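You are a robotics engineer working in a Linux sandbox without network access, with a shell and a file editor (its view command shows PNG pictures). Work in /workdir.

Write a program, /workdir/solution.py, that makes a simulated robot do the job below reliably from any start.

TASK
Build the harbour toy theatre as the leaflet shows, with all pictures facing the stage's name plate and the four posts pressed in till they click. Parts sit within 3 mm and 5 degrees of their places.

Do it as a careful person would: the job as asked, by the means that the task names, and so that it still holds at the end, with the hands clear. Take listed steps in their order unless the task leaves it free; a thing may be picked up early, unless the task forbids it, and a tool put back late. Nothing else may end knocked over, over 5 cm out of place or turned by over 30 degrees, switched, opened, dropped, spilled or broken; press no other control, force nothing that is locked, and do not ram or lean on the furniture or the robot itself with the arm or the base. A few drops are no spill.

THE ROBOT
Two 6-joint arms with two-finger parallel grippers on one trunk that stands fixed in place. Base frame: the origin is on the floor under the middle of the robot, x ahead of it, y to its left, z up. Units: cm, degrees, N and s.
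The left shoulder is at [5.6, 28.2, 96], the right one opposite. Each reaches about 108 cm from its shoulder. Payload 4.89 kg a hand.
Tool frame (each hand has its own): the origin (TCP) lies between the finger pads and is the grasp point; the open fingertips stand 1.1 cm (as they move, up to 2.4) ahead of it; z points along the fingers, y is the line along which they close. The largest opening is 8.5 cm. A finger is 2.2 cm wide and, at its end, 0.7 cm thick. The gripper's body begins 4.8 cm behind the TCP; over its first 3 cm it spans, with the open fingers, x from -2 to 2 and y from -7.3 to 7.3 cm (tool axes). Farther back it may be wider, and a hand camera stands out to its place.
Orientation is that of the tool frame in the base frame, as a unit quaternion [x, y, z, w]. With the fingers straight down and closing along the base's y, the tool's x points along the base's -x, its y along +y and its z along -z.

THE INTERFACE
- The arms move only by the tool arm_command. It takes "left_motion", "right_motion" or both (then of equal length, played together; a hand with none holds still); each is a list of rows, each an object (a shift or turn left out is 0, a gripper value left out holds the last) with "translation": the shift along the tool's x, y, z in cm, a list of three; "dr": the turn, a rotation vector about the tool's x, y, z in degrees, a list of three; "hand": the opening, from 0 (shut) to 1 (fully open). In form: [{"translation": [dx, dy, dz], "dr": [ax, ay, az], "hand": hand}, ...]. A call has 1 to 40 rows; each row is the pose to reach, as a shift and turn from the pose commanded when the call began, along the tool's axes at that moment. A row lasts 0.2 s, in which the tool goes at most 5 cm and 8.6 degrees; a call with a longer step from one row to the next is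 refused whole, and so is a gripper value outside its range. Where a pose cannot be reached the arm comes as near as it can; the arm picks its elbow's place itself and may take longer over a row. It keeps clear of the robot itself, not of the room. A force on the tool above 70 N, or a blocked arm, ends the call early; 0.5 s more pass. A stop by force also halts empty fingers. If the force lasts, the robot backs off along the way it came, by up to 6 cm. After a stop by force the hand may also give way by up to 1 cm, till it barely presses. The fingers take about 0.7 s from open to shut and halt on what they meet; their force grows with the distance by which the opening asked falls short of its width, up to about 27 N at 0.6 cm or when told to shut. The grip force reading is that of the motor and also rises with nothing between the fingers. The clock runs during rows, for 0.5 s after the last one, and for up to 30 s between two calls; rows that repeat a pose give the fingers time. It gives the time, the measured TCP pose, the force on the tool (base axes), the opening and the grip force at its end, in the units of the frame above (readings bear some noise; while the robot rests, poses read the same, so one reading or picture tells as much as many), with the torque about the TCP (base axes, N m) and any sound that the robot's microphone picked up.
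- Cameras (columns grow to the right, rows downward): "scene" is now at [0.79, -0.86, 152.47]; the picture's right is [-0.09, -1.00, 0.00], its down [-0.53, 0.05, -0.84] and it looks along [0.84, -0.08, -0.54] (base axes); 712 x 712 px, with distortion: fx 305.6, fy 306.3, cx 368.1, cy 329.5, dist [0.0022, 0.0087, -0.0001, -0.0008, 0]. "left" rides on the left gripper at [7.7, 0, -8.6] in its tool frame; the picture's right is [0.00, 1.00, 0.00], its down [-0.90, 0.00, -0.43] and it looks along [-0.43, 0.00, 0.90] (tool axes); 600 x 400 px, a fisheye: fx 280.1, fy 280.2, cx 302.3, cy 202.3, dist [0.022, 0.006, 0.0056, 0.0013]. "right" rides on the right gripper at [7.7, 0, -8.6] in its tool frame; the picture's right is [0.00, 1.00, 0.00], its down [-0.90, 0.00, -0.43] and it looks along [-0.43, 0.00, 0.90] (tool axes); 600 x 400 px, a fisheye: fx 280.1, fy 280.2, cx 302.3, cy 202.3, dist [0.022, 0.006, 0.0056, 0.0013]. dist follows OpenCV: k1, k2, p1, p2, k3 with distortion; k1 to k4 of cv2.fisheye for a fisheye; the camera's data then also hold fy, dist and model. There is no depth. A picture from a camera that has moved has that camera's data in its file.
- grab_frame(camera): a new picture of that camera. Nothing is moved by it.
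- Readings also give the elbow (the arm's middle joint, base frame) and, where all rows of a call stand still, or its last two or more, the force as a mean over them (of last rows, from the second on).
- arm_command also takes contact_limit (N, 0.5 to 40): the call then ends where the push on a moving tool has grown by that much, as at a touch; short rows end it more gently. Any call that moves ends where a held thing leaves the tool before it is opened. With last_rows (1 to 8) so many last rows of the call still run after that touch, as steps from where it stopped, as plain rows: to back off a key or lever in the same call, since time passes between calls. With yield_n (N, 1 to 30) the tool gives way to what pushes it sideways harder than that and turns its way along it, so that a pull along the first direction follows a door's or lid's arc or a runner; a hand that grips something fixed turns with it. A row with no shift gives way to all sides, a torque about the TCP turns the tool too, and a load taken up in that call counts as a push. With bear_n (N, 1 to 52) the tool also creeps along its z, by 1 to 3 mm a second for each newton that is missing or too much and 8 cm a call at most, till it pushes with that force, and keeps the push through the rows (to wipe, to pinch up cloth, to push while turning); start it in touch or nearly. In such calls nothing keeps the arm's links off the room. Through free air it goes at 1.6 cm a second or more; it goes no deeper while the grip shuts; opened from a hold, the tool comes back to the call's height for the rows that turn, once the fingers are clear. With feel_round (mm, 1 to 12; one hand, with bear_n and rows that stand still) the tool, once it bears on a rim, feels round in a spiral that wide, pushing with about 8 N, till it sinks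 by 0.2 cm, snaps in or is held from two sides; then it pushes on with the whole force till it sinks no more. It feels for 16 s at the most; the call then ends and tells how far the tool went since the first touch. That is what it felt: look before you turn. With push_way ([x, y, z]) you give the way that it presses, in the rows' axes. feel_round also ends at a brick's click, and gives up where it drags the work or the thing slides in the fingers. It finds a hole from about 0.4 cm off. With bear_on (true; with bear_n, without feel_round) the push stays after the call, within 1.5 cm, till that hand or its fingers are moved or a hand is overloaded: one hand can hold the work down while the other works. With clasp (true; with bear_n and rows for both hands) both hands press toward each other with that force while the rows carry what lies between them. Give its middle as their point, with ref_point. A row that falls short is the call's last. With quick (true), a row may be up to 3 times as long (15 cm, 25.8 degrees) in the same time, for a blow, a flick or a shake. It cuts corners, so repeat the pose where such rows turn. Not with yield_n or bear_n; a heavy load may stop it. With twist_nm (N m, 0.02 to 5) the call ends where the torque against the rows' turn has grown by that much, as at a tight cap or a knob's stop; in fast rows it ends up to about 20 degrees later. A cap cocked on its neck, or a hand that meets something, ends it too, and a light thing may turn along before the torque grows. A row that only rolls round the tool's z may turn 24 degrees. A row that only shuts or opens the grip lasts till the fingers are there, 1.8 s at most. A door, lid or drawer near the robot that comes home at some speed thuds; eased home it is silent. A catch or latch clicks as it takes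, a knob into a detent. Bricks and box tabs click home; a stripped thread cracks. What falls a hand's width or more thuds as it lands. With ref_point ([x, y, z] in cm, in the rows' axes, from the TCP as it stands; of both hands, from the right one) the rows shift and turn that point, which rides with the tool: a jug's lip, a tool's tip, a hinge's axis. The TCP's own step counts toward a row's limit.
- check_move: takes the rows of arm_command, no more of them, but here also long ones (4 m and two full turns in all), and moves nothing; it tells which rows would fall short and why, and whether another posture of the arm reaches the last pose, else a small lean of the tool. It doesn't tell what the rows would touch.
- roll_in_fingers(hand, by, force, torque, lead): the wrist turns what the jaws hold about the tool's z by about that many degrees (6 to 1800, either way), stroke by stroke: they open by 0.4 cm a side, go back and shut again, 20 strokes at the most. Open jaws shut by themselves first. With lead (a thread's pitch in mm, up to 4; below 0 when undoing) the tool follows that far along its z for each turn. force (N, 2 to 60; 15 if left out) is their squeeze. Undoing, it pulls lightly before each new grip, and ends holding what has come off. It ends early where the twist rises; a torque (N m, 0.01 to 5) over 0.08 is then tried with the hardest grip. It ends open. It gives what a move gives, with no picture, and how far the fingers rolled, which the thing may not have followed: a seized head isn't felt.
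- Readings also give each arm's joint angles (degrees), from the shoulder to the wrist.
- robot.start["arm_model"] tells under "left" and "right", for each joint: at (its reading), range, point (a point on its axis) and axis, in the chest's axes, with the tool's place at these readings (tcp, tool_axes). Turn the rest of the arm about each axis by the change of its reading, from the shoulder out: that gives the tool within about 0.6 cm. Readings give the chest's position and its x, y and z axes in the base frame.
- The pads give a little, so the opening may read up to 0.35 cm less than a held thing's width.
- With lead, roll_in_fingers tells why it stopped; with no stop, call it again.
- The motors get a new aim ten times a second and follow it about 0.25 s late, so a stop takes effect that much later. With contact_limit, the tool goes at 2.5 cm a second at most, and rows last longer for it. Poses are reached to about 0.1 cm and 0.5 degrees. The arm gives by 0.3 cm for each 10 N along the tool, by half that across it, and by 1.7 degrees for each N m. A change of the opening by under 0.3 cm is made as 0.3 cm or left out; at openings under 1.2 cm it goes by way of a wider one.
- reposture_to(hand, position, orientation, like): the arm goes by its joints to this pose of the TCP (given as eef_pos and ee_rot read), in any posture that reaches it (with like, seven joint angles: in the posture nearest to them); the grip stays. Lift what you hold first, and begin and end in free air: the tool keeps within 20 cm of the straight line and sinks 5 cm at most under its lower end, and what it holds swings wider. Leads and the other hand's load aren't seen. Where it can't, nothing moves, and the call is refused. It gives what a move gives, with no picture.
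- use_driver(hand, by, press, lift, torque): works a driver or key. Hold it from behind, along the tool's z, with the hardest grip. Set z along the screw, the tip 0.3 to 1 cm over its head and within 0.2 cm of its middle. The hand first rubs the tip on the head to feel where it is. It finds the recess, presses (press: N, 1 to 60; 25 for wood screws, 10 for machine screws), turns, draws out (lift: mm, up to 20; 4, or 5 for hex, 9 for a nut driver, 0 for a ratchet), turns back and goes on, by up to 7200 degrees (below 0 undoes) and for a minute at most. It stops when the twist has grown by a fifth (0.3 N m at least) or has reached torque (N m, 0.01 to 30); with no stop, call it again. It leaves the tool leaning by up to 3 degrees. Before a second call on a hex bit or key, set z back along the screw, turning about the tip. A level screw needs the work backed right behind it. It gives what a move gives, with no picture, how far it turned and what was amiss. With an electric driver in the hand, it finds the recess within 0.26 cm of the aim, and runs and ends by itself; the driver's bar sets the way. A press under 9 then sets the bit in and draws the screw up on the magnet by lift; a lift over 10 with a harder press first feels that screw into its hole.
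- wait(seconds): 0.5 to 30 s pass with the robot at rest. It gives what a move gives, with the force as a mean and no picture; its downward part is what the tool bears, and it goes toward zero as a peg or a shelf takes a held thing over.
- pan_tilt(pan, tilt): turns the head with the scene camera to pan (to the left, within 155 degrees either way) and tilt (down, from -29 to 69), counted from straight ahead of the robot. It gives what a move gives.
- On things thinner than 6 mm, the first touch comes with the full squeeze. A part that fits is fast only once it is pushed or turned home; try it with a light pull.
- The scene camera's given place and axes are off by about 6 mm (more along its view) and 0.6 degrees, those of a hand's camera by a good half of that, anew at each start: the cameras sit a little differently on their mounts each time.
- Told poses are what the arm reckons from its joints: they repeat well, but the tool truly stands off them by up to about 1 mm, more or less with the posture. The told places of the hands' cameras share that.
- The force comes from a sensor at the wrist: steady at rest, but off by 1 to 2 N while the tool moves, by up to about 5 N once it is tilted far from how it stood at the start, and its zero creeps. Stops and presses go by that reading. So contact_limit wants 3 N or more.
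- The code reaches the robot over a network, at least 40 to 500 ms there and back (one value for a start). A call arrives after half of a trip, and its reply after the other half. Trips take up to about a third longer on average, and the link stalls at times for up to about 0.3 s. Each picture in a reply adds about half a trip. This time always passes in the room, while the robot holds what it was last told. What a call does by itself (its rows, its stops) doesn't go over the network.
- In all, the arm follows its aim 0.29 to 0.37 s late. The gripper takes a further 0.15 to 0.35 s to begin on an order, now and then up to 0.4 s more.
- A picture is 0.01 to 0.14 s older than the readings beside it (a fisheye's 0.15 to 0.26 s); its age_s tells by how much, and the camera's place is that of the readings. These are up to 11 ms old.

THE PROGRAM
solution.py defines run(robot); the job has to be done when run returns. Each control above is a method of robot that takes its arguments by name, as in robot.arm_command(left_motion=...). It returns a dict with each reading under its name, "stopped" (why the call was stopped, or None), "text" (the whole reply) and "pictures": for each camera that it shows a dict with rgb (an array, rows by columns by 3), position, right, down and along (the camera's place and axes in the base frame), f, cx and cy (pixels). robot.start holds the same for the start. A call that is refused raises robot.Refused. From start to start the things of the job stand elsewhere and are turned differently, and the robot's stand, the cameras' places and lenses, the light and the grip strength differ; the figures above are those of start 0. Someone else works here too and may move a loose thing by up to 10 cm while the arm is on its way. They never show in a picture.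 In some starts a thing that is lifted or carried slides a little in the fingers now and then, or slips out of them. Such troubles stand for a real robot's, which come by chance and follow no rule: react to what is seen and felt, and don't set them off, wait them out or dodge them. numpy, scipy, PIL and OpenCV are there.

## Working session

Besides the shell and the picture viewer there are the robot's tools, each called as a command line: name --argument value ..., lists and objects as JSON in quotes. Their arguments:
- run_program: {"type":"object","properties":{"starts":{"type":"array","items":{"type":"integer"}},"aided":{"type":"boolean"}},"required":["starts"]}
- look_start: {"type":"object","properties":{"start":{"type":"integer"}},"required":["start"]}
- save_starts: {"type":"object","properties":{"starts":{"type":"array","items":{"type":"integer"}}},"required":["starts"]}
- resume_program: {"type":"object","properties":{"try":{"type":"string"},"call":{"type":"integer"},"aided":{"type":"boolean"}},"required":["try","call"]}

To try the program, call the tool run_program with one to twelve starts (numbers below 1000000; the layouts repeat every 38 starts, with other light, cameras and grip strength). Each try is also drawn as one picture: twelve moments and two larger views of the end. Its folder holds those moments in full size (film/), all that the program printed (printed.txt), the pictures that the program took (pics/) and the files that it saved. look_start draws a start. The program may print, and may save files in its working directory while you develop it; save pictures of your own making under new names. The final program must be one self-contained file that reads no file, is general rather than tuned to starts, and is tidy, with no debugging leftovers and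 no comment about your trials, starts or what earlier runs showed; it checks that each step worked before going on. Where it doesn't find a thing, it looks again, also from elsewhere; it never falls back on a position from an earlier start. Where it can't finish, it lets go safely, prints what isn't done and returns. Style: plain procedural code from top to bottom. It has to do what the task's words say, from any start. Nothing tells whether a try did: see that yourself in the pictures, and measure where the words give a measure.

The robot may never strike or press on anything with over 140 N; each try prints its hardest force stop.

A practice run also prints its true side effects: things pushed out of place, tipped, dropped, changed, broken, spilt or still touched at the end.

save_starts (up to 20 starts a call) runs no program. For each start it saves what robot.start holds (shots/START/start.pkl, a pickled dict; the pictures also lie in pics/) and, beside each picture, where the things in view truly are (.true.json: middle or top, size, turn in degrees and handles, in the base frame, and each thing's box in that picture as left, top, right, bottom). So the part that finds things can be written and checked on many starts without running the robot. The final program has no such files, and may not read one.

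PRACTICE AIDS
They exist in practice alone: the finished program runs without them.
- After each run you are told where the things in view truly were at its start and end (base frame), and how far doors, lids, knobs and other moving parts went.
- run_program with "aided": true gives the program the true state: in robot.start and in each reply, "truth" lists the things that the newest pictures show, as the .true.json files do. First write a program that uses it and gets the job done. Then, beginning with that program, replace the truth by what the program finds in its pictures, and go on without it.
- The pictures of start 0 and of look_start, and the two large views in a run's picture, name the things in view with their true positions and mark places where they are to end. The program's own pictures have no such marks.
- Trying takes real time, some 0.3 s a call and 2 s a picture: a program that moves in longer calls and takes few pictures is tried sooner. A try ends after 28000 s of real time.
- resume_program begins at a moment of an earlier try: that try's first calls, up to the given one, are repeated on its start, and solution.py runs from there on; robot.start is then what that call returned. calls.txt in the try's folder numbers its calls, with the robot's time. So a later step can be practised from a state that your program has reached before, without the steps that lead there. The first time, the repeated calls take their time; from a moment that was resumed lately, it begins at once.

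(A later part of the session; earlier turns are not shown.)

run_program --starts '[0,2]'

```text
start 0: the program ran to its end; ended at 364 s after 149 calls; force stops 0; side effects: theatre boat is still touched; picture: runs/013_start0/film.png
truly, at the start (base frame, cm): toy theatre stage middle [79.5, 1.3, 75.0], turned 172.0 degrees; low wave flat middle [80.9, 27.5, 76.8], turned -74.0 degrees; sailing boat flat middle [87.6, 29.4, 80.5], turned -74.0 degrees; high wave flat middle [77.5, 26.5, 78.0], turned -74.0 degrees; harbour houses flat middle [84.2, 28.5, 79.9], turned -74.0 degrees; lighthouse hill flat middle [91.0, 30.4, 81.7], turned -74.0 degrees; night sky flat middle [94.3, 31.4, 82.4], turned -74.0 degrees; blue side rail middle [81.9, -31.5, 74.8], turned -91.0 degrees; blue side rail middle [86.9, -35.5, 74.8], turned -89.0 degrees; plain back beam middle [91.9, -33.5, 74.8], turned -90.0 degrees; sunburst front beam middle [96.9, -33.5, 76.6], turned -90.0 degrees; red theatre post middle [76.5, -24.5, 83.7], turned -90.0 degrees; red theatre post middle [76.5, -30.5, 83.7], turned -90.0 degrees; red theatre post middle [76.5, -36.5, 83.7], turned -90.0 degrees; red theatre post middle [76.5, -42.5, 83.7], turned -90.0 degrees; scenery holder middle [85.9, 28.9, 74.9], turned -74.0 degrees
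truly, at the end (base frame, cm): toy theatre stage middle [64.0, -2.6, 75.0], turned 171.0 degrees; low wave flat middle [64.7, 2.6, 77.0], turned 171.0 degrees; sailing boat flat middle [64.0, 0.6, 82.5], turned 170.0 degrees; high wave flat middle [77.5, 26.5, 78.0], turned -74.0 degrees; harbour houses flat middle [84.2, 28.4, 79.9], turned -74.0 degrees; lighthouse hill flat middle [91.0, 30.4, 81.7], turned -74.0 degrees; night sky flat middle [94.3, 31.4, 82.4], turned -74.0 degrees; blue side rail middle [81.9, -31.5, 74.8], turned -91.0 degrees; blue side rail middle [86.9, -35.5, 74.8], turned -89.0 degrees; plain back beam middle [91.9, -33.5, 74.8], turned -90.0 degrees; sunburst front beam middle [96.9, -33.5, 76.6], turned -90.0 degrees; red theatre post middle [76.5, -24.5, 83.7], turned -90.0 degrees; red theatre post middle [76.5, -30.5, 83.7], turned -90.0 degrees; red theatre post middle [76.5, -36.5, 83.7], turned -90.0 degrees; red theatre post middle [76.5, -42.5, 83.7], turned -90.0 degrees; scenery holder middle [85.9, 28.9, 74.9], turned -74.0 degrees
[ 63] stage [ 64.48  -2.77  75.87 171.41   0.11   0.03]
[149] Traceback (most recent call last):
  File "solution.py", line 1126, in run
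    checkpoint(f'{i}_{f.__name__}',i); f(*a)
                                       ~^^^^
  File "solution.py", line 996, in set_flat
    install("left", flat, 1.5)
    ~~~~~~~^^^^^^^^^^^^^^^^^^^
  File "solution.py", line 983, in install
    place(side, part)
    ~~~~~^^^^^^^^^^^^
  File "solution.py", line 969, in place
    raise Trouble(f"the {part['name']} doesn't go into its place")
<run_path>.Trouble: the sailing boat doesn't go into its place

start 2: the program ran to its end; ended at 538 s after 247 calls; force stops 0; side effects: none; picture: runs/013_start2/film.png
truly, at the start (base frame, cm): toy theatre stage middle [88.9, -11.0, 75.0], turned 32.0 degrees; low wave flat middle [85.4, 15.4, 76.8], turned -87.0 degrees; sailing boat flat middle [92.4, 15.8, 80.5], turned -87.0 degrees; high wave flat middle [81.9, 15.2, 78.0], turned -87.0 degrees; harbour houses flat middle [88.9, 15.6, 79.9], turned -87.0 degrees; lighthouse hill flat middle [95.9, 16.0, 81.7], turned -87.0 degrees; night sky flat middle [99.4, 16.2, 82.4], turned -87.0 degrees; blue side rail middle [87.0, -40.2, 74.8], turned -89.0 degrees; blue side rail middle [92.2, -44.0, 74.8], turned -87.0 degrees; plain back beam middle [97.1, -41.8, 74.8], turned -88.0 degrees; sunburst front beam middle [102.1, -41.7, 76.6], turned -88.0 degrees; red theatre post middle [81.4, -33.4, 83.7], turned -88.0 degrees; red theatre post middle [81.6, -39.4, 83.7], turned -88.0 degrees; red theatre post middle [81.8, -45.4, 83.7], turned -88.0 degrees; red theatre post middle [82.0, -51.4, 83.7], turned -88.0 degrees; theatre frame tray middle [91.7, -42.0, 74.8], turned -88.0 degrees
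truly, at the end (base frame, cm): toy theatre stage middle [62.5, -4.5, 75.0], turned 31.0 degrees; low wave flat middle [65.2, -9.0, 77.0], turned 31.0 degrees; sailing boat flat middle [64.1, -7.1, 80.7], turned 31.0 degrees; high wave flat middle [63.0, -5.4, 78.2], turned 31.0 degrees; harbour houses flat middle [62.0, -3.6, 80.1], turned 31.0 degrees; lighthouse hill flat middle [60.9, -1.8, 81.9], turned 31.0 degrees; night sky flat middle [59.8, 0.0, 82.6], turned 31.0 degrees; blue side rail middle [87.0, -40.2, 74.8], turned -89.0 degrees; blue side rail middle [92.2, -44.0, 74.8], turned -87.0 degrees; plain back beam middle [97.1, -41.8, 74.8], turned -88.0 degrees; sunburst front beam middle [102.1, -41.7, 76.6], turned -88.0 degrees; red theatre post middle [81.4, -33.4, 83.7], turned -88.0 degrees; red theatre post middle [81.6, -39.4, 83.7], turned -88.0 degrees; red theatre post middle [81.8, -45.4, 83.7], turned -88.0 degrees; red theatre post middle [82.0, -51.4, 83.7], turned -88.0 degrees; scenery holder middle [82.8, 18.1, 74.9], turned -88.0 degrees
[ 63] stage [62.4  -4.45 75.83 30.87  0.02  0.  ]
[247] Traceback (most recent call last):
  File "solution.py", line 1126, in run
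    checkpoint(f'{i}_{f.__name__}',i); f(*a)
                                       ~^^^^
  File "solution.py", line 1054, in return_holder
    slide("left", holder, (0, 0, 0), 1.9, holder["home"])
    ~~~~~^^^^^^^^^^^^^^^^^^^^^^^^^^^^^^^^^^^^^^^^^^^^^^^^
  File "solution.py", line 740, in slide
    overlook(side, base)
    ~~~~~~~~^^^^^^^^^^^^
  File "solution.py", line 711, in overlook
    raise Trouble(f"the {base['name']} isn't where it was seen")
<run_path>.Trouble: the holder isn't where it was seen
```

```bash
cd /workdir && ls && wc -l src/* dev/*.py && cat dev/build.sh && cat src/a_shapes.py
```

```text
__pycache__
dev
pics
runs
shots
solution.py
src
start0
  221 src/a_shapes.py
  258 src/b_vision.py
  140 src/c_motion.py
  449 src/d_steps.py
   41 dev/cam.py
   44 dev/core.py
   46 dev/dbg.py
   36 dev/fit0.py
   17 dev/h8.py
   37 dev/kin.py
   37 dev/lib0.py
   27 dev/m2.py
   33 dev/m3.py
   44 dev/m_stage.py
   11 dev/t1.py
   17 dev/t2.py
   24 dev/t3.py
    9 dev/t4.py
   14 dev/x1.py
   18 dev/x2.py
 1523 total
#!/bin/bash
cd /workdir
cat src/a_shapes.py src/b_vision.py src/c_motion.py src/d_steps.py > solution.py
[ -f src/e_run.py ] && cat src/e_run.py >> solution.py
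if [ -n "$1" ]; then cat dev/dbg.py "$1" >> solution.py; fi
python3 -m py_compile solution.py && wc -l solution.py
"""Builds the harbour toy theatre: six flats, four posts, two rails and two beams, in the leaflet's order.

Every thing is a small model of coloured faces that is matched to the pictures. Poses are 4 x 4 matrices in the
base frame; lengths are in cm and angles in degrees.
"""
import itertools

import cv2
import numpy as np
from scipy.spatial.transform import Rotation

TABLE_Z = 74.0
STAGE_HEIGHT = 2.0
SLOT_PITCH, SLOT_DEPTH = 2.1, 1.3
HOLE_X, HOLE_Y = 10.5, 5.8
PEG_LENGTH, POST_BODY, POST_LENGTH = 1.2, 15.0, 18.5
BAR_HEIGHT = 0.9
CAMERA_IN_TOOL = np.array([7.7, 0.0, -8.6])

GREY, WOOD, OAK, NAVY = (100, 105, 100), (225, 190, 110), (165, 118, 62), (42, 50, 75)
DARK, RIM, BACK, WHITE = (22, 18, 16), (105, 70, 45), (150, 115, 75), (190, 178, 150)
RED, GOLD, YELLOW, ROOF = (165, 32, 28), (205, 150, 45), (185, 145, 20), (120, 28, 18)
HIDDEN = (np.nan,) * 3


# ---------------------------------------------------------------- poses

def pose(x=0.0, y=0.0, z=0.0, yaw=0.0, pitch=0.0, roll=0.0):
    matrix = np.eye(4)
    matrix[:3, :3] = Rotation.from_euler("ZYX", [yaw, pitch, roll], degrees=True).as_matrix()
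    matrix[:3, 3] = x, y, z
    return matrix


def offsets(steps):
    """Poses from rows of a shift and a rotation vector."""
    steps = np.asarray(steps, float)
    matrix = np.zeros(steps.shape[:-1] + (4, 4))
    matrix[..., :3, :3] = Rotation.from_rotvec(steps[..., 3:], degrees=True).as_matrix()
    matrix[..., :3, 3] = steps[..., :3]
    matrix[..., 3, 3] = 1
    return matrix


def between(first, second):
    """The shift and rotation vector, in the first pose's axes, that lead to the second."""
    matrix = np.linalg.solve(first, second)
    return np.r_[matrix[:3, 3], Rotation.from_matrix(matrix[:3, :3]).as_rotvec(degrees=True)]


def carried(matrix, points):
    return np.asarray(points, float) @ matrix[:3, :3].T + matrix[:3, 3]


def unit(vectors):
    return vectors / np.maximum(np.linalg.norm(vectors, axis=-1, keepdims=True), 1e-12)


def wrapped(angle, middle=0.0, period=360.0):
    return (angle - middle + period / 2) % period - period / 2 + middle


def bearing(vector):
    return np.degrees(np.arctan2(vector[1], vector[0]))


def level(angle):
    return np.array([np.cos(np.radians(angle)), np.sin(np.radians(angle)), 0.0])


# ---------------------------------------------------------------- shapes

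LYING, STANDING, SIDEWAYS = pose(), pose(roll=90), pose(yaw=90, roll=90)


def rectangle(left, right, low, high):
    return [(left, low), (right, low), (right, high), (left, high)]


def disc(x, y, radius, corners=12):
    return [np.array([x, y]) + radius * level(360 * (i + 0.5) / corners)[:2] for i in range(corners)]


def paint(outline, height, colour, plane=LYING):
    """One face from an anticlockwise outline, as a list of (corners, colour)."""
    return [(carried(plane, [(a, b, height) for a, b in outline]), colour)]


def prism(outline, low, high, colour, plane=LYING, top=None, bottom=None):
    lower, upper = (carried(plane, [(a, b, c) for a, b in outline]) for c in (low, high))
    sides = [(np.array([lower[i - 1], lower[i], upper[i], upper[i - 1]]), colour) for i in range(len(outline))]
    return sides + [(upper, top or colour), (lower[::-1], bottom or colour)]


def shape(faces, spacing=0.6):
    """Prepares faces for ray casting, and samples their edges."""
    prepared, edges = [], {}
    for corners, colour in faces:
        following = np.roll(corners, -1, 0)
        normal = unit(np.cross(corners, following).sum(0))
        first = unit(corners[1] - corners[0])
        basis = np.array([first, np.cross(normal, first), normal])
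        prepared.append((basis, corners[0] @ normal, corners @ basis[:2].T, colour))
        edges.update({frozenset((tuple(a.round(3)), tuple(b.round(3)))): (a, b) for a, b in zip(corners, following)})
    points, spans = [], []
    for a, b in edges.values():
        count = int(np.ceil(np.linalg.norm(b - a) / spacing))
        points += [a + (b - a) * (i + 0.5) / count for i in range(count)]
        spans += [(b - a) / count] * count
    return {"faces": prepared, "points": np.array(points), "spans": np.array(spans)}


def flat_faces(skyline, colour, patches=()):
    """A flat with its origin in the middle of its lower edge and its picture toward -y."""
    faces = prism([(-8.5, 0), (8.5, 0)] + list(skyline)[::-1], -0.2, 0.2, RIM, STANDING, colour, BACK)
    for layer, (outline, tint) in enumerate(patches):
        faces += paint(outline, 0.201 + layer * 1e-4, tint, STANDING)
    return faces


def wavy(mean, swing, crest, period, slope=0.0):
    return [(x, mean + slope * x + swing * np.cos(2 * np.pi * (x - crest) / period)) for x in np.linspace(-8.5, 8.5, 25)]


def boat_faces():
    hull = [(-5.8, 2.8), (0.6, 2.8), (1.9, 5.6), (-7.0, 5.6)]
    jib, mainsail = [(-6.3, 6.05), (-2.85, 6.05), (-2.85, 10.6)], [(-2.45, 6.05), (1.5, 6.05), (-2.45, 11.5)]
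    faces = flat_faces([(-8.5, 3.2), (8.5, 3.2)], (25, 85, 115))
    for outline, colour in ((hull, RED), (jib, WHITE), (mainsail, RED), (rectangle(-2.85, -2.45, 5.6, 11.8), NAVY)):
        faces += prism(outline, -0.2, 0.202, RIM, STANDING, colour, BACK)
    return faces


def houses_faces():
    skyline, patches = [(-8.5, 6.6), (-1.9, 6.6)], []
    for left, eaves, colour in ((-1.9, 7.4, YELLOW), (0.7, 8.8, WHITE), (3.3, 8.0, (180, 100, 12)), (5.9, 9.4, YELLOW)):
        roof = [(left, eaves), (left + 1.3, eaves + 1.3), (left + 2.6, eaves)]
        skyline += roof
        patches += [(rectangle(left, left + 2.6, 1.0, eaves), colour), (roof[::-1], ROOF)]
    return flat_faces(skyline, (165, 125, 55), patches)


def lighthouse_faces():
    def storey(low, high):
        below, above = (1.1 - (h - 9.0) * 0.095 for h in (low, high))
        return [(-5.7 - below, low), (-5.7 + below, low), (-5.7 + above, high), (-5.7 - above, high)]

    faces = flat_faces(wavy(8.8, 1.2, -5.0, 20.4), (45, 100, 30))
    faces += prism(storey(9.0, 13.2), -0.2, 0.202, RIM, STANDING, WHITE, BACK)
    faces += prism([(-6.5, 13.2), (-4.9, 13.2), (-5.7, 14.3)], -0.2, 0.202, RIM, STANDING, RED, BACK)
    for low in (9.84, 11.52):
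        faces += paint(storey(low, low + 0.84), 0.203, RED, STANDING)
    return faces


def stage_faces():
    """The stage with its origin in the middle of its top and its name plate toward -y."""
    faces = prism(rectangle(-12.5, 12.5, -7.5, 7.5), -STAGE_HEIGHT, 0, NAVY)
    faces += prism(rectangle(-8.6, 8.6, -7.501, 7.501), -SLOT_DEPTH, 0.001, WOOD)
    for slot in range(6):
        y = (slot - 2.5) * SLOT_PITCH
        faces += paint(rectangle(-8.6, 8.6, y - 0.22, y + 0.22), 0.002, DARK)
    for x, y in itertools.product((-HOLE_X, HOLE_X), (-HOLE_Y, HOLE_Y)):
        faces += paint(disc(x, y, 0.52), 0.002, (12, 14, 20))
    return faces


def holder_faces():
    faces = prism(rectangle(-9.75, 9.75, -10.2, 10.2), 0, 0.6, OAK)
    for side in (-9.25, 9.25):
        faces += prism(rectangle(side - 0.5, side + 0.5, -10.2, 10.2), 0.6, 1.8, OAK)
    return faces + prism(rectangle(-6, 6, -10.2, 10.2), 0.6, 1.9, OAK)


def tray_faces():
    faces = prism(rectangle(-14.7, 14.7, -13.6, 13.6), 0, 0.4, OAK)
    for side in (-1, 1):
        faces += prism(rectangle(side * 14.5 - 0.2, side * 14.5 + 0.2, -13.6, 13.6), 0.4, 1.6, OAK)
        faces += prism(rectangle(-14.7, 14.7, side * 13.4 - 0.2, side * 13.4 + 0.2), 0.4, 1.6, OAK)
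    return faces + prism(rectangle(-11, 11, -11.4, -8.4), 0.4, 1.6, OAK, top=WOOD)


def post_faces():
    """A post with its origin at its lower tip."""
    shoulder = PEG_LENGTH + POST_BODY
    faces = prism(disc(0, 0, 0.5), 0.1, PEG_LENGTH, WOOD) + prism(disc(0, 0, 0.33), shoulder, POST_LENGTH - 0.1, WOOD)
    faces += prism(disc(0, 0, 0.81), PEG_LENGTH, shoulder, RED)
    for low in (1.95, 15.0):
        faces += prism(disc(0, 0, 0.83), low, low + 0.45, GOLD)
    return faces


def bar_faces(length, hole, colour):
    """A rail or beam with its origin in the middle of its underside."""
    faces = prism(rectangle(-length / 2, length / 2, -1, 1), 0, BAR_HEIGHT, colour)
    for x in (-hole, hole):
        faces += paint(disc(x, 0, 0.41), BAR_HEIGHT + 0.001, DARK)
    return faces


def sunburst_faces():
    crest = [(8.25 * x, BAR_HEIGHT + 3.6 * y) for x, y, _ in map(level, np.linspace(0, 180, 17))]
    return bar_faces(25, HOLE_X, RED) + prism(crest, 0.45, 0.85, RIM, STANDING, (185, 95, 28), BACK)


def fingertips(width):
    """How far the fingertips stand ahead of the TCP at an opening."""
    return 2.45 - 1.35 * (width / 8.5) ** 2


def gripper_faces(width):
    """The gripper's outline, a little oversize; it only serves to leave out what it hides."""
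    tip, half = fingertips(width), width / 2
    faces = prism(rectangle(-1.7, 1.7, -4, 4), -7, -4.7, HIDDEN) + prism(rectangle(-3.9, 3.9, -4, 4), -16, -6.5, HIDDEN)
    links = [(half - 0.1, tip - 3.4), (1.0, -5.0), (7.3, -5.0), (half + 3.4, tip - 4.7), (half + 1.6, tip - 3.4)]
    for plane in (SIDEWAYS, pose(yaw=180) @ SIDEWAYS):
        faces += prism(rectangle(half, half + 0.9, tip - 3.8, tip + 0.15), -1.2, 1.2, HIDDEN, plane)
        faces += prism(links, -1.7, 1.7, HIDDEN, plane)
    return faces
```

```bash
cd /workdir && cat src/b_vision.py
```

```text
# ---------------------------------------------------------------- vision

scene = []
lenses = {name: np.zeros(10) for name in ("scene", "left", "right")}


def add_thing(name, faces, where, on=None, **more):
    thing = {"name": name, **shape(faces), "pose": where, "on": on, **more}
    scene.append(thing)
    return thing


def load_of(thing):
    return [other for other in scene if other["on"] is thing]


def put(thing, where):
    """Notes a thing's new pose; what rides on it goes along."""
    for other in load_of(thing):
        put(other, where @ np.linalg.solve(thing["pose"], other["pose"]))
    thing["pose"] = where


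def make_view(name, picture, grippers):
    told = np.eye(4)
    told[:3, :3] = Rotation.from_matrix(np.array([picture[k] for k in ("right", "down", "along")]).T).as_matrix()
    told[:3, 3] = picture["position"]
    return {"name": name, "told": told, "drift": np.zeros(6), "picture": picture, "grippers": grippers,
            "image": picture["rgb"].astype(np.float32)}


def camera_of(view):
    """The camera's pose, focal lengths, centre and radial terms, with the calibration applied."""
    picture, lens = view["picture"], lenses[view["name"]]
    terms = np.array(picture["dist"], float)[:4 if picture["model"] == "fisheye" else 2]
    terms[0] += lens[9] / 100
    return (view["told"] @ offsets(lens[:6] + view["drift"]), np.array([picture["f"], picture["fy"]]) * (1 + lens[6] / 100),
            np.array([picture["cx"], picture["cy"]]) + lens[7:9], np.r_[terms[::-1], 1])


def project(view, points):
    frame, focal, centre, terms = camera_of(view)
    local = (points - frame[:3, 3]) @ frame[:3, :3]
    aside = np.hypot(local[..., 0], local[..., 1]) + 1e-9
    if view["picture"]["model"] == "fisheye":
        radius = np.arctan2(aside, local[..., 2])
    else:
        radius = aside / np.maximum(local[..., 2], aside / 10)
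    return local[..., :2] * (radius * np.polyval(terms, radius ** 2) / aside)[..., None] * focal + centre


def rays(view, pixels):
    frame, focal, centre, terms = camera_of(view)
    plain = (pixels - centre) / focal
    radius = bent = np.linalg.norm(plain, axis=1)
    for _ in range(8):
        radius = bent / np.polyval(terms, radius ** 2)
    angle = radius if view["picture"]["model"] == "fisheye" else np.arctan(radius)
    return frame[:3, 3], np.c_[unit(plain) * np.sin(angle)[:, None], np.cos(angle)] @ frame[:3, :3].T


def in_picture(view, pixels, margin=6):
    size = np.array(view["image"].shape[1::-1])
    inside = ((pixels > margin) & (pixels < size - margin)).all(-1)
    return inside & (np.linalg.norm(pixels - size / 2, axis=-1) < size[0] / 2 - margin)


def cast(view, pixels):
    """The distance and colour that the model of the scene shows at these pixels."""
    eye, directions = rays(view, pixels)
    distance = (eye[2] - TABLE_Z) / np.maximum(-directions[:, 2], 0.01)
    colours = np.tile(np.array(GREY, float), (len(pixels), 1))
    for thing in scene + view["grippers"]:
        origin = (eye - thing["pose"][:3, 3]) @ thing["pose"][:3, :3]
        local = directions @ thing["pose"][:3, :3]
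        box = np.array([thing["points"].min(0) - 0.3, thing["points"].max(0) + 0.3])
        bounds = (box - origin)[:, None] / (local + 1e-12)
        index = np.flatnonzero(bounds.min(0).max(1).clip(0) < bounds.max(0).min(1))
        local = local[index].T
        for basis, height, outline, colour in thing["faces"] if len(index) else ():
            start = basis @ origin
            if start[2] <= height:
                continue
            way = basis @ local
            length = (height - start[2]) / np.minimum(way[2], -1e-9)
            u, v = start[:2, None] + length * way[:2]
            (left, low), (right, high) = outline.min(0), outline.max(0)
            near = np.flatnonzero((u > left) & (u < right) & (v > low) & (v < high) & (length < distance[index]))
            if len(near):
                (u0, v0), (u1, v1) = outline.T[:, :, None], np.roll(outline, 1, 0).T[:, :, None]
                u, v = u[near], v[near]
                crossed = ((v0 > v) != (v1 > v)) & (u < u0 + (v - v0) * (u1 - u0) / (v1 - v0 + 1e-12))
                hit = near[crossed.sum(0) % 2 == 1]
                distance[index[hit]], colours[index[hit]] = length[hit], colour
    return distance, colours


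def edge_normals(view, points, spans):
    pixels = project(view, points)
    along = (project(view, points + 0.02 * spans) - pixels) / 0.02
    return pixels, unit(along[:, ::-1] * (-1, 1)), np.linalg.norm(along, axis=1)


def both_sides(view, pixels, normals, gap):
    distance, colours = cast(view, np.r_[pixels - gap * normals, pixels + gap * normals])
    return distance.reshape(2, -1), colours.reshape(2, -1, 3)


def visible_edges(view, group):
    """Samples of a group's edges that should show: points and spans in its first thing's axes, colour steps, weights."""
    points = np.concatenate([carried(thing["pose"], thing["points"]) for thing in group])
    spans = np.concatenate([thing["spans"] @ thing["pose"][:3, :3].T for thing in group])
    pixels, normals, lengths = edge_normals(view, points, spans)
    keep = np.flatnonzero(in_picture(view, pixels) & (lengths > 0.3))
    distance, colours = both_sides(view, pixels[keep], normals[keep], 0.05)
    unhidden = distance.min(0) > np.linalg.norm(points[keep] - camera_of(view)[0][:3, 3], axis=1) - 0.3
    keep = keep[unhidden & (np.abs(colours[1] - colours[0]).sum(1) > 1)]
    colours = both_sides(view, pixels[keep], normals[keep], 1.3)[1]
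    steps = colours[1] - colours[0]
    strong = np.linalg.norm(steps, axis=1) > 30
    keep, frame = keep[strong], group[0]["pose"]
    return (carried(np.linalg.inv(frame), points[keep]), spans[keep] @ frame[:3, :3], steps[strong],
            np.minimum(lengths[keep] / 4, 1))


def sample(image, pixels):
    pixels = pixels.astype(np.float32)
    return cv2.remap(image, pixels[..., 0], pixels[..., 1], cv2.INTER_CUBIC, borderMode=cv2.BORDER_REPLICATE)


def match_edges(view, pixels, normals, steps, reach):
    """How far along its normal each expected colour step lies in the picture, and how clearly it shows (0 to 1)."""
    shifts = np.arange(-reach - 2, reach + 2.01, 0.5)
    lines = pixels[:, None] + shifts[:, None] * normals[:, None]
    profile = sum(sample(view["image"], lines + k * normals[:, None, ::-1] * (1, -1)) for k in (-1, 0, 1)) / 3
    change = profile[:, 2:] - profile[:, :-2]
    change = (change[:, :-2] + 2 * change[:, 1:-1] + change[:, 2:]) / 4
    slope = np.einsum("nsc,nc->ns", change, unit(steps))
    before, middle, after, shifts = slope[:, :-2], slope[:, 1:-1], slope[:, 2:], shifts[3:-3]
    clear = np.clip(middle / (0.25 * np.linalg.norm(steps, axis=1))[:, None], 0, 1.5)
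    clear *= (middle >= before) & (middle > after)
    clear *= (middle / (np.linalg.norm(change[:, 1:-1], axis=2) + 1e-6)) ** 2
    best = np.arange(len(pixels)), (clear * np.exp(-(shifts / reach) ** 2)).argmax(1)
    fine = 0.25 * (before[best] - after[best]) / np.minimum(before[best] - 2 * middle[best] + after[best], -1e-6)
    return shifts[best[1]] + fine.clip(-0.5, 0.5), np.clip(2 * clear[best] - 0.3, 0, 1)


def edge_equations(view, frame, edges, reach):
    """Misses in pixels, their weights, and their slopes by the thing's pose, the camera's pose and the lens."""
    local, spans, steps, weights = edges
    points = carried(frame, local)
    pixels, normals, _ = edge_normals(view, points, spans @ frame[:3, :3].T)
    misses, clear = match_edges(view, pixels, normals, steps, reach)
    slope = np.stack([((project(view, points + 1e-3 * axis) - pixels) * normals).sum(1) / 1e-3 for axis in np.eye(3)], 1)

    def by_pose(matrix):
        return np.c_[slope @ matrix[:3, :3], np.radians(np.cross(points - matrix[:3, 3], slope)) @ matrix[:3, :3]]

    camera, focal, centre, _ = camera_of(view)
    outward = ((pixels - centre) * normals).sum(1) / 100
    by_lens = np.c_[outward, normals, outward * (((pixels - centre) / focal) ** 2).sum(1)]
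    return misses, weights * clear, by_pose(frame), -by_pose(camera), by_lens


def align(views, groups, spreads, drifts=None, lens_spread=0.0, reaches=(6, 4, 2.5, 2)):
    """Moves each group till its edges lie on those in the views, and tells for each what share of them does.

    The spreads say how far each group's pose, each view's pose and the first camera's calibration may be off.
    """
    spread = np.r_[np.ravel(spreads), np.ravel(drifts or [np.zeros(6)] * len(views)), lens_spread * np.ones(10)]
    total, first_view = np.zeros(len(spread)), 6 * len(groups)
    for turn, reach in enumerate(reaches):
        if turn % 2 == 0:
            edges = [[visible_edges(view, group) for group in groups] for view in views]
        blocks, found, expected = [(np.zeros((1, len(spread))), [0], [0])], np.zeros(len(groups)), np.zeros(len(groups))
        for (v, view), (g, group) in itertools.product(enumerate(views), enumerate(groups)):
            if len(edges[v][g][0]):
                misses, weights, by_thing, by_camera, by_lens = edge_equations(view, group[0]["pose"], edges[v][g], reach)
                slopes = np.zeros((len(misses), len(spread)))
                slopes[:, 6 * g:][:, :6], slopes[:, first_view + 6 * v:][:, :6] = by_thing, by_camera
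                slopes[:, -10:] = np.c_[by_camera, by_lens]
                blocks.append((slopes * spread, misses, weights))
                found[g] += weights[np.abs(misses) < 1.0].sum()
                expected[g] += edges[v][g][3].sum()
        slopes, misses, weights = (np.concatenate(column) for column in zip(*blocks))
        step = np.zeros(len(spread))
        for tolerance in reach * np.geomspace(0.7, 0.25, 8):
            weighted = slopes.T * weights / (1 + ((misses - slopes @ step) / tolerance) ** 2)
            step = np.linalg.solve(weighted @ slopes + np.eye(len(spread)), weighted @ misses - total)
        total += step
        step = step * spread
        for g, group in enumerate(groups):
            put(group[0], group[0]["pose"] @ offsets(step[6 * g:][:6]))
        for v, view in enumerate(views):
            view["drift"] = view["drift"] + step[first_view + 6 * v:][:6]
        lenses[views[0]["name"]] += step[-10:]
    return found / (expected + 10)


def tones(colours):
    """Colours as brightness and two hues, on a scale on which exposure and colour cast only add a constant."""
    mix = np.array([[0.25, 0.25, 0.25], [0.8, -0.8, 0.0], [0.4, 0.4, -0.8]], np.float32)
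    return np.log(np.maximum(colours, 0) + 20) @ mix.T


def colour_dots(view, group, gap):
    """Points on both sides of a group's edges, gap cm from them, in its first thing's axes, with their tones."""
    frame = group[0]["pose"]
    local, spans, _, weights = visible_edges(view, group)
    chosen = np.flatnonzero(np.diff(np.floor(np.r_[0, np.cumsum(weights)] * 120 / max(weights.sum(), 1))))
    points = carried(frame, local[chosen])
    pixels, normals, _ = edge_normals(view, points, spans[chosen] @ frame[:3, :3].T)
    camera, focal = camera_of(view)[:2]
    away = np.linalg.norm(points - camera[:3, 3], axis=1)
    pixels = np.concatenate([pixels + (side * gap * focal[0] / away)[:, None] * normals for side in (-1, -0.4, 0.4, 1)])
    (eye, directions), (distance, colours), away = rays(view, pixels), cast(view, pixels), np.tile(away, 4)
    dots = eye + directions * np.where(np.abs(distance - away) < 4, distance, away)[:, None]
    known = np.isfinite(colours[:, 0])
    return carried(np.linalg.inv(frame), dots[known]), tones(colours[known])


def likeness(view, image, dots, expected, poses):
    """The correlation between the dots' tones and the picture's, for each of many poses."""
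    scores = []
    for some in np.array_split(poses, len(poses) // 1000 + 1):
        pixels = project(view, dots @ some[:, :3, :3].transpose(0, 2, 1) + some[:, None, :3, 3])
        seen = sample(image, pixels)
        seen = (seen - seen.mean(1, keepdims=True)) * in_picture(view, pixels)[..., None]
        scores.append(unit(seen.reshape(len(some), -1)) @ unit((expected - expected.mean(0)).ravel()))
    return np.concatenate(scores)


def search(views, group, span, step):
    """Puts a group where, within a span around its pose, it looks most like the views, and tells how alike they are."""
    start, span = group[0]["pose"], np.array(span, float)
    size = np.linalg.norm(group[0]["points"].std(0))
    steps = np.r_[[step] * 3, [np.degrees(step / size / 1.5)] * 3] * (span > 0)
    counts = np.ceil(span / np.maximum(steps, 1e-9)).astype(int)
    grid = np.array(list(itertools.product(*(range(-n, n + 1) for n in counts)))) * steps
    around = np.array(list(itertools.product(*((-1, 0, 1) if n else (0,) for n in counts))))
    templates = [(view, *colour_dots(view, group, max(1.2 * step, 0.5))) for view in views]
    templates = [template for template in templates if len(template[1]) > 20]
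    if not templates:
        return 0.0
    for _ in range(4):
        scores = 0
        for view, dots, expected in templates:
            camera, focal = camera_of(view)[:2]
            blur = 0.3 * steps[:3].max() * focal[0] / np.linalg.norm(start[:3, 3] - camera[:3, 3])
            image = cv2.GaussianBlur(tones(view["image"]), (0, 0), max(blur, 0.6))
            scores = scores + likeness(view, image, dots, expected, start @ offsets(grid)) / len(templates)
        best = grid[np.argsort(-scores)[:12]]
        steps = steps / 2
        grid = np.unique((best[:, None] + around * steps).reshape(-1, 6).round(6), axis=0)
    put(group[0], start @ offsets(best[0]))
    return scores.max()
```

```bash
cd /workdir && cat src/c_motion.py && cat dev/dbg.py && cat dev/x1.py
```

```text
# ---------------------------------------------------------------- motion

SIDES = {"left": 1, "right": -1}
OTHER = {"left": "right", "right": "left"}
CLEAR_Z = TABLE_Z + 23.0

robot = None
readings = {}
hands = {side: {"pose": pose()} for side in SIDES}


class Trouble(Exception):
    """A step did not work."""


def note(reply):
    readings.update(reply)
    for side in SIDES:
        tool = pose(*reply[side + "_eef_pos"])
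        tool[:3, :3] = Rotation.from_quat(reply[side + "_ee_rot"]).as_matrix()
        put(hands[side], tool)
    return reply


def tool_of(side):
    return hands[side]["pose"]


def look(name):
    grippers = [{**shape(gripper_faces(readings[side + "_width"]), 10), "pose": tool_of(side)} for side in SIDES]
    return make_view(name, robot.grab_frame(camera=name)["pictures"][name], grippers)


def fingers_down(point, yaw, lean=0.0):
    return pose(*point, yaw, 180 - lean)


def raised(where, height):
    return pose(z=height) @ where


def at_height(where, z):
    return raised(where, z - where[2, 3])


def from_shoulder(side, point):
    return np.asarray(point) - (6.0, 42.0 * SIDES[side], 96.0)


def arm_bearing(side, tool):
    """The way that the arm's plane points; the wrist lies 24.2 behind the TCP and 13.4 beside that plane."""
    wrist = from_shoulder(side, tool[:3, 3] - 24.2 * tool[:3, 2])
    return bearing(wrist) + SIDES[side] * np.degrees(np.arcsin(13.4 / max(np.hypot(*wrist[:2]), 13.4)))


def spare_reach(side, tool):
    """By how much the upper arm and forearm (81.7 together) are longer than this pose needs."""
    across = level(arm_bearing(side, tool) + 90)
    wrist = from_shoulder(side, tool[:3, 3] - 24.2 * tool[:3, 2])
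    return 81.7 - np.linalg.norm(wrist + SIDES[side] * 13.4 * across - 10 * unit(np.cross(tool[:3, 2], across)))


def within_reach(side, tool, spare=1.0):
    """The pose, leaned outward about the TCP as far as the arm needs to get there."""
    axis = level(bearing(from_shoulder(side, tool[:3, 3])) - 90) @ tool[:3, :3]
    for lean in np.arange(0, 40, 0.5):
        leaned = tool @ offsets(np.r_[0, 0, 0, lean * axis])
        if spare_reach(side, leaned) > spare:
            return leaned
    raise Trouble(f"the {side} arm can't reach {tool[:3, 3].round()}")


def wrist_turn(side, tool):
    """How far the wrist is turned from the middle of its range at this pose."""
    quaternion = Rotation.from_matrix((tool @ pose(pitch=180))[:3, :3]).as_quat()
    return wrapped(2 * bearing(quaternion[[3, 2]]) - arm_bearing(side, tool))


def command(side, poses, opening=None, **options):
    """One arm command through these poses of the tool."""
    steps = [between(tool_of(side), where) for where in poses]
    rows = [{"translation": step[:3].tolist(), "dr": step[3:].tolist()} for step in steps]
    if opening is not None:
        rows[0]["hand"] = opening / 8.5
    return note(robot.arm_command(**{side + "_motion": rows}, **options))


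def glide(side, target, opening=None, pace=1.0, **options):
    """Eases the tool straight to a pose, turning it the way round that the wrist allows."""
    start = tool_of(side)
    turn = sum(sign * (wrist_turn(side, where) + arm_bearing(side, where)) for sign, where in ((1, target), (-1, start)))
    shift = target[:3, 3] - start[:3, 3]
    tilt = between(pose(yaw=turn) @ start, target)[3:]

    def part_way(share):
        where = pose(yaw=share * turn) @ start @ offsets(np.r_[0, 0, 0, share * tilt])
        where[:3, 3] = start[:3, 3] + share * shift
        return where

    count = int(max(np.linalg.norm(shift) / 3.0, (abs(turn) + np.linalg.norm(tilt)) / 5.2) / pace) + 2
    if count > 32:
        glide(side, part_way(0.5), opening, pace, **options)
        return readings if readings["stopped"] else glide(side, target, opening, pace, **options)
    shares = (1 - np.cos(np.linspace(0, np.pi, count + 1)[1:])) / 2
    return command(side, [part_way(share) for share in shares] + [target] * 2, opening, **options)


def move(side, target, opening=None, pace=1.0, **options):
    """Goes through free air, leaning the tool where the arm is too short, and checks that it got there."""
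    target = within_reach(side, target, 0.3)
    glide(side, target, opening, pace, **options)
    if readings["stopped"] or np.linalg.norm(between(tool_of(side), target)[:3]) > 1.0:
        raise Trouble(f"the {side} arm fell short of {target[:3, 3].round()}: {readings['stopped']}")


def travel(side, target, opening=None, z=CLEAR_Z):
    """Goes up to a clear height, across, and down to a pose."""
    if tool_of(side)[2, 3] < z - 0.5:
        move(side, at_height(tool_of(side), z))
    move(side, at_height(target, max(z, target[2, 3])), opening)
    if target[2, 3] < z - 0.5:
        move(side, target)


def set_opening(side, opening):
    return command(side, [tool_of(side)] * 4, opening)


def park(side):
    travel(side, fingers_down((42, 56 * SIDES[side], CLEAR_Z + 8), 0), 8.5)


def aimed(point, yaw, distance, lean=0.0, roll=0.0, ahead=12.0):
    """The tool's pose from which its camera sees a point at that distance, that many degrees off the fingers' way."""
    tool = pose(yaw=yaw, roll=roll) @ pose(pitch=180 - lean)
    sight = np.array([-np.sin(np.radians(ahead)), 0, np.cos(np.radians(ahead))])
    tool[:3, 3] = point - tool[:3, :3] @ (CAMERA_IN_TOOL + distance * sight)
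    return tool




# ======================= development wrapper =======================
import pickle as _pk, time as _tm, os as _os, traceback as _tb
np.set_printoptions(suppress=True,precision=2,linewidth=220)
_D={'n':0,'truth':{}}
_os.makedirs('v',exist_ok=True); _os.makedirs('ck',exist_ok=True)
_L=open('log.txt','w')
def L(*a): print(f"[{_D['n']:3d}]",*a,file=_L,flush=True)
def P(*a): L(*a); print(f"[{_D['n']:3d}]",*a)
def _e(M): return np.r_[M[:3,3],Rotation.from_matrix(M[:3,:3]).as_euler('ZYX',degrees=True)]
class _Rec:
    def __init__(s,r): s.r=r; s.start=r.start; s.Refused=r.Refused
    def __getattr__(s,k):
        def f(**kw):
            _D['n']+=1; out=getattr(s.r,k)(**kw)
            for t in out.get('truth',[]) or []: _D['truth'][t['name']]=t
            if k!='grab_frame':
                h='right' if 'right_motion' in kw else 'left'
                extra=[l for l in out['text'].split('\n') if not l.startswith(('left_','right_','time:','chest','head pan','left joints allow','right joints allow','stopped in'))]
                o={a:b for a,b in kw.items() if 'motion' not in a}
                if k!='arm_command' or o or extra or out['stopped'] or _D.get('all'):
                    L(k,h[0],o,out.get(h+'_eef_pos'),'F',out.get(h+'_mean force',out.get(h+'_wrist_force')),'w',out.get(h+'_width'),(out['stopped'] or '')[:75],' | '.join(extra)[:400])
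            return out
        return f
def _state():
    return {'scene':scene,'lenses':lenses,'hands':hands,'readings':{k:v for k,v in readings.items() if k not in('pictures',)},'n':_D['n']}
def checkpoint(tag,extra=None):
    _pk.dump({**_state(),'extra':extra},open(f"ck/{_D['n']:03d}_{tag.replace(' ','_')}.pkl",'wb')); L('CHECKPOINT',tag,'time',readings.get('time'),'cpu',round(_tm.process_time()))
def restore(path,the_robot):
    global robot
    S=_pk.load(open(path,'rb')); scene[:]=S['scene']; lenses.update(S['lenses']); hands.update(S['hands']); readings.update(S['readings']); _D['n']=S['n']; robot=_Rec(the_robot)
    return S['extra']
_look=look
def look(name):
    v=_look(name); v['n']=_D['n']
    light=lambda t:{k:(x if k!='on' else (x or {}).get('name','hand' if x else None)) for k,x in t.items() if k not in('faces','points','spans')}
    _pk.dump({'name':name,'picture':v['picture'],'readings':_state()['readings'],'lenses':lenses,'scene':[light(t) for t in scene]},open(f"v/{_D['n']:03d}.pkl",'wb'))
    return v
def _wrap(name,show):
    f=globals()[name]
    def g(*a,**k):
        r=f(*a,**k); L(name,show(r,*a,**k)); return r
    globals()[name]=g
_wrap('search',lambda r,views,group,*a:(group[0]['name'],round(float(r),2),_e(group[0]['pose'])))
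_wrap('align',lambda r,views,groups,*a,**k:([v['n'] for v in views],[(g[0]['name'],_e(g[0]['pose'])) for g in groups],r))
_wrap('work_spot',lambda r,s:r)
_wrap('measure',lambda r,side,part:('MEAS',part['name'],'off',off_seat(part),'inhand',between(tool_of(side)@np.linalg.inv(part['grip']),part['pose'])))
for _n in ('start_in','push_home','press_post'): _wrap(_n,lambda r,side,part:(r,'off',off_seat(part),'F',readings[side+'_mean force']))
RESUME=None
def run(r):
    try:
        first=0
        if RESUME: first=restore(RESUME,r)
        else:
            start_up(_Rec(r)); P('stage',_e(named('stage')['pose']))
        for i,(f,*a) in list(enumerate(steps()))[first:]:
            checkpoint(f'{i}_{f.__name__}',i); f(*a)
        P('DONE')
    except Exception: P(_tb.format_exc()[-900:])
```

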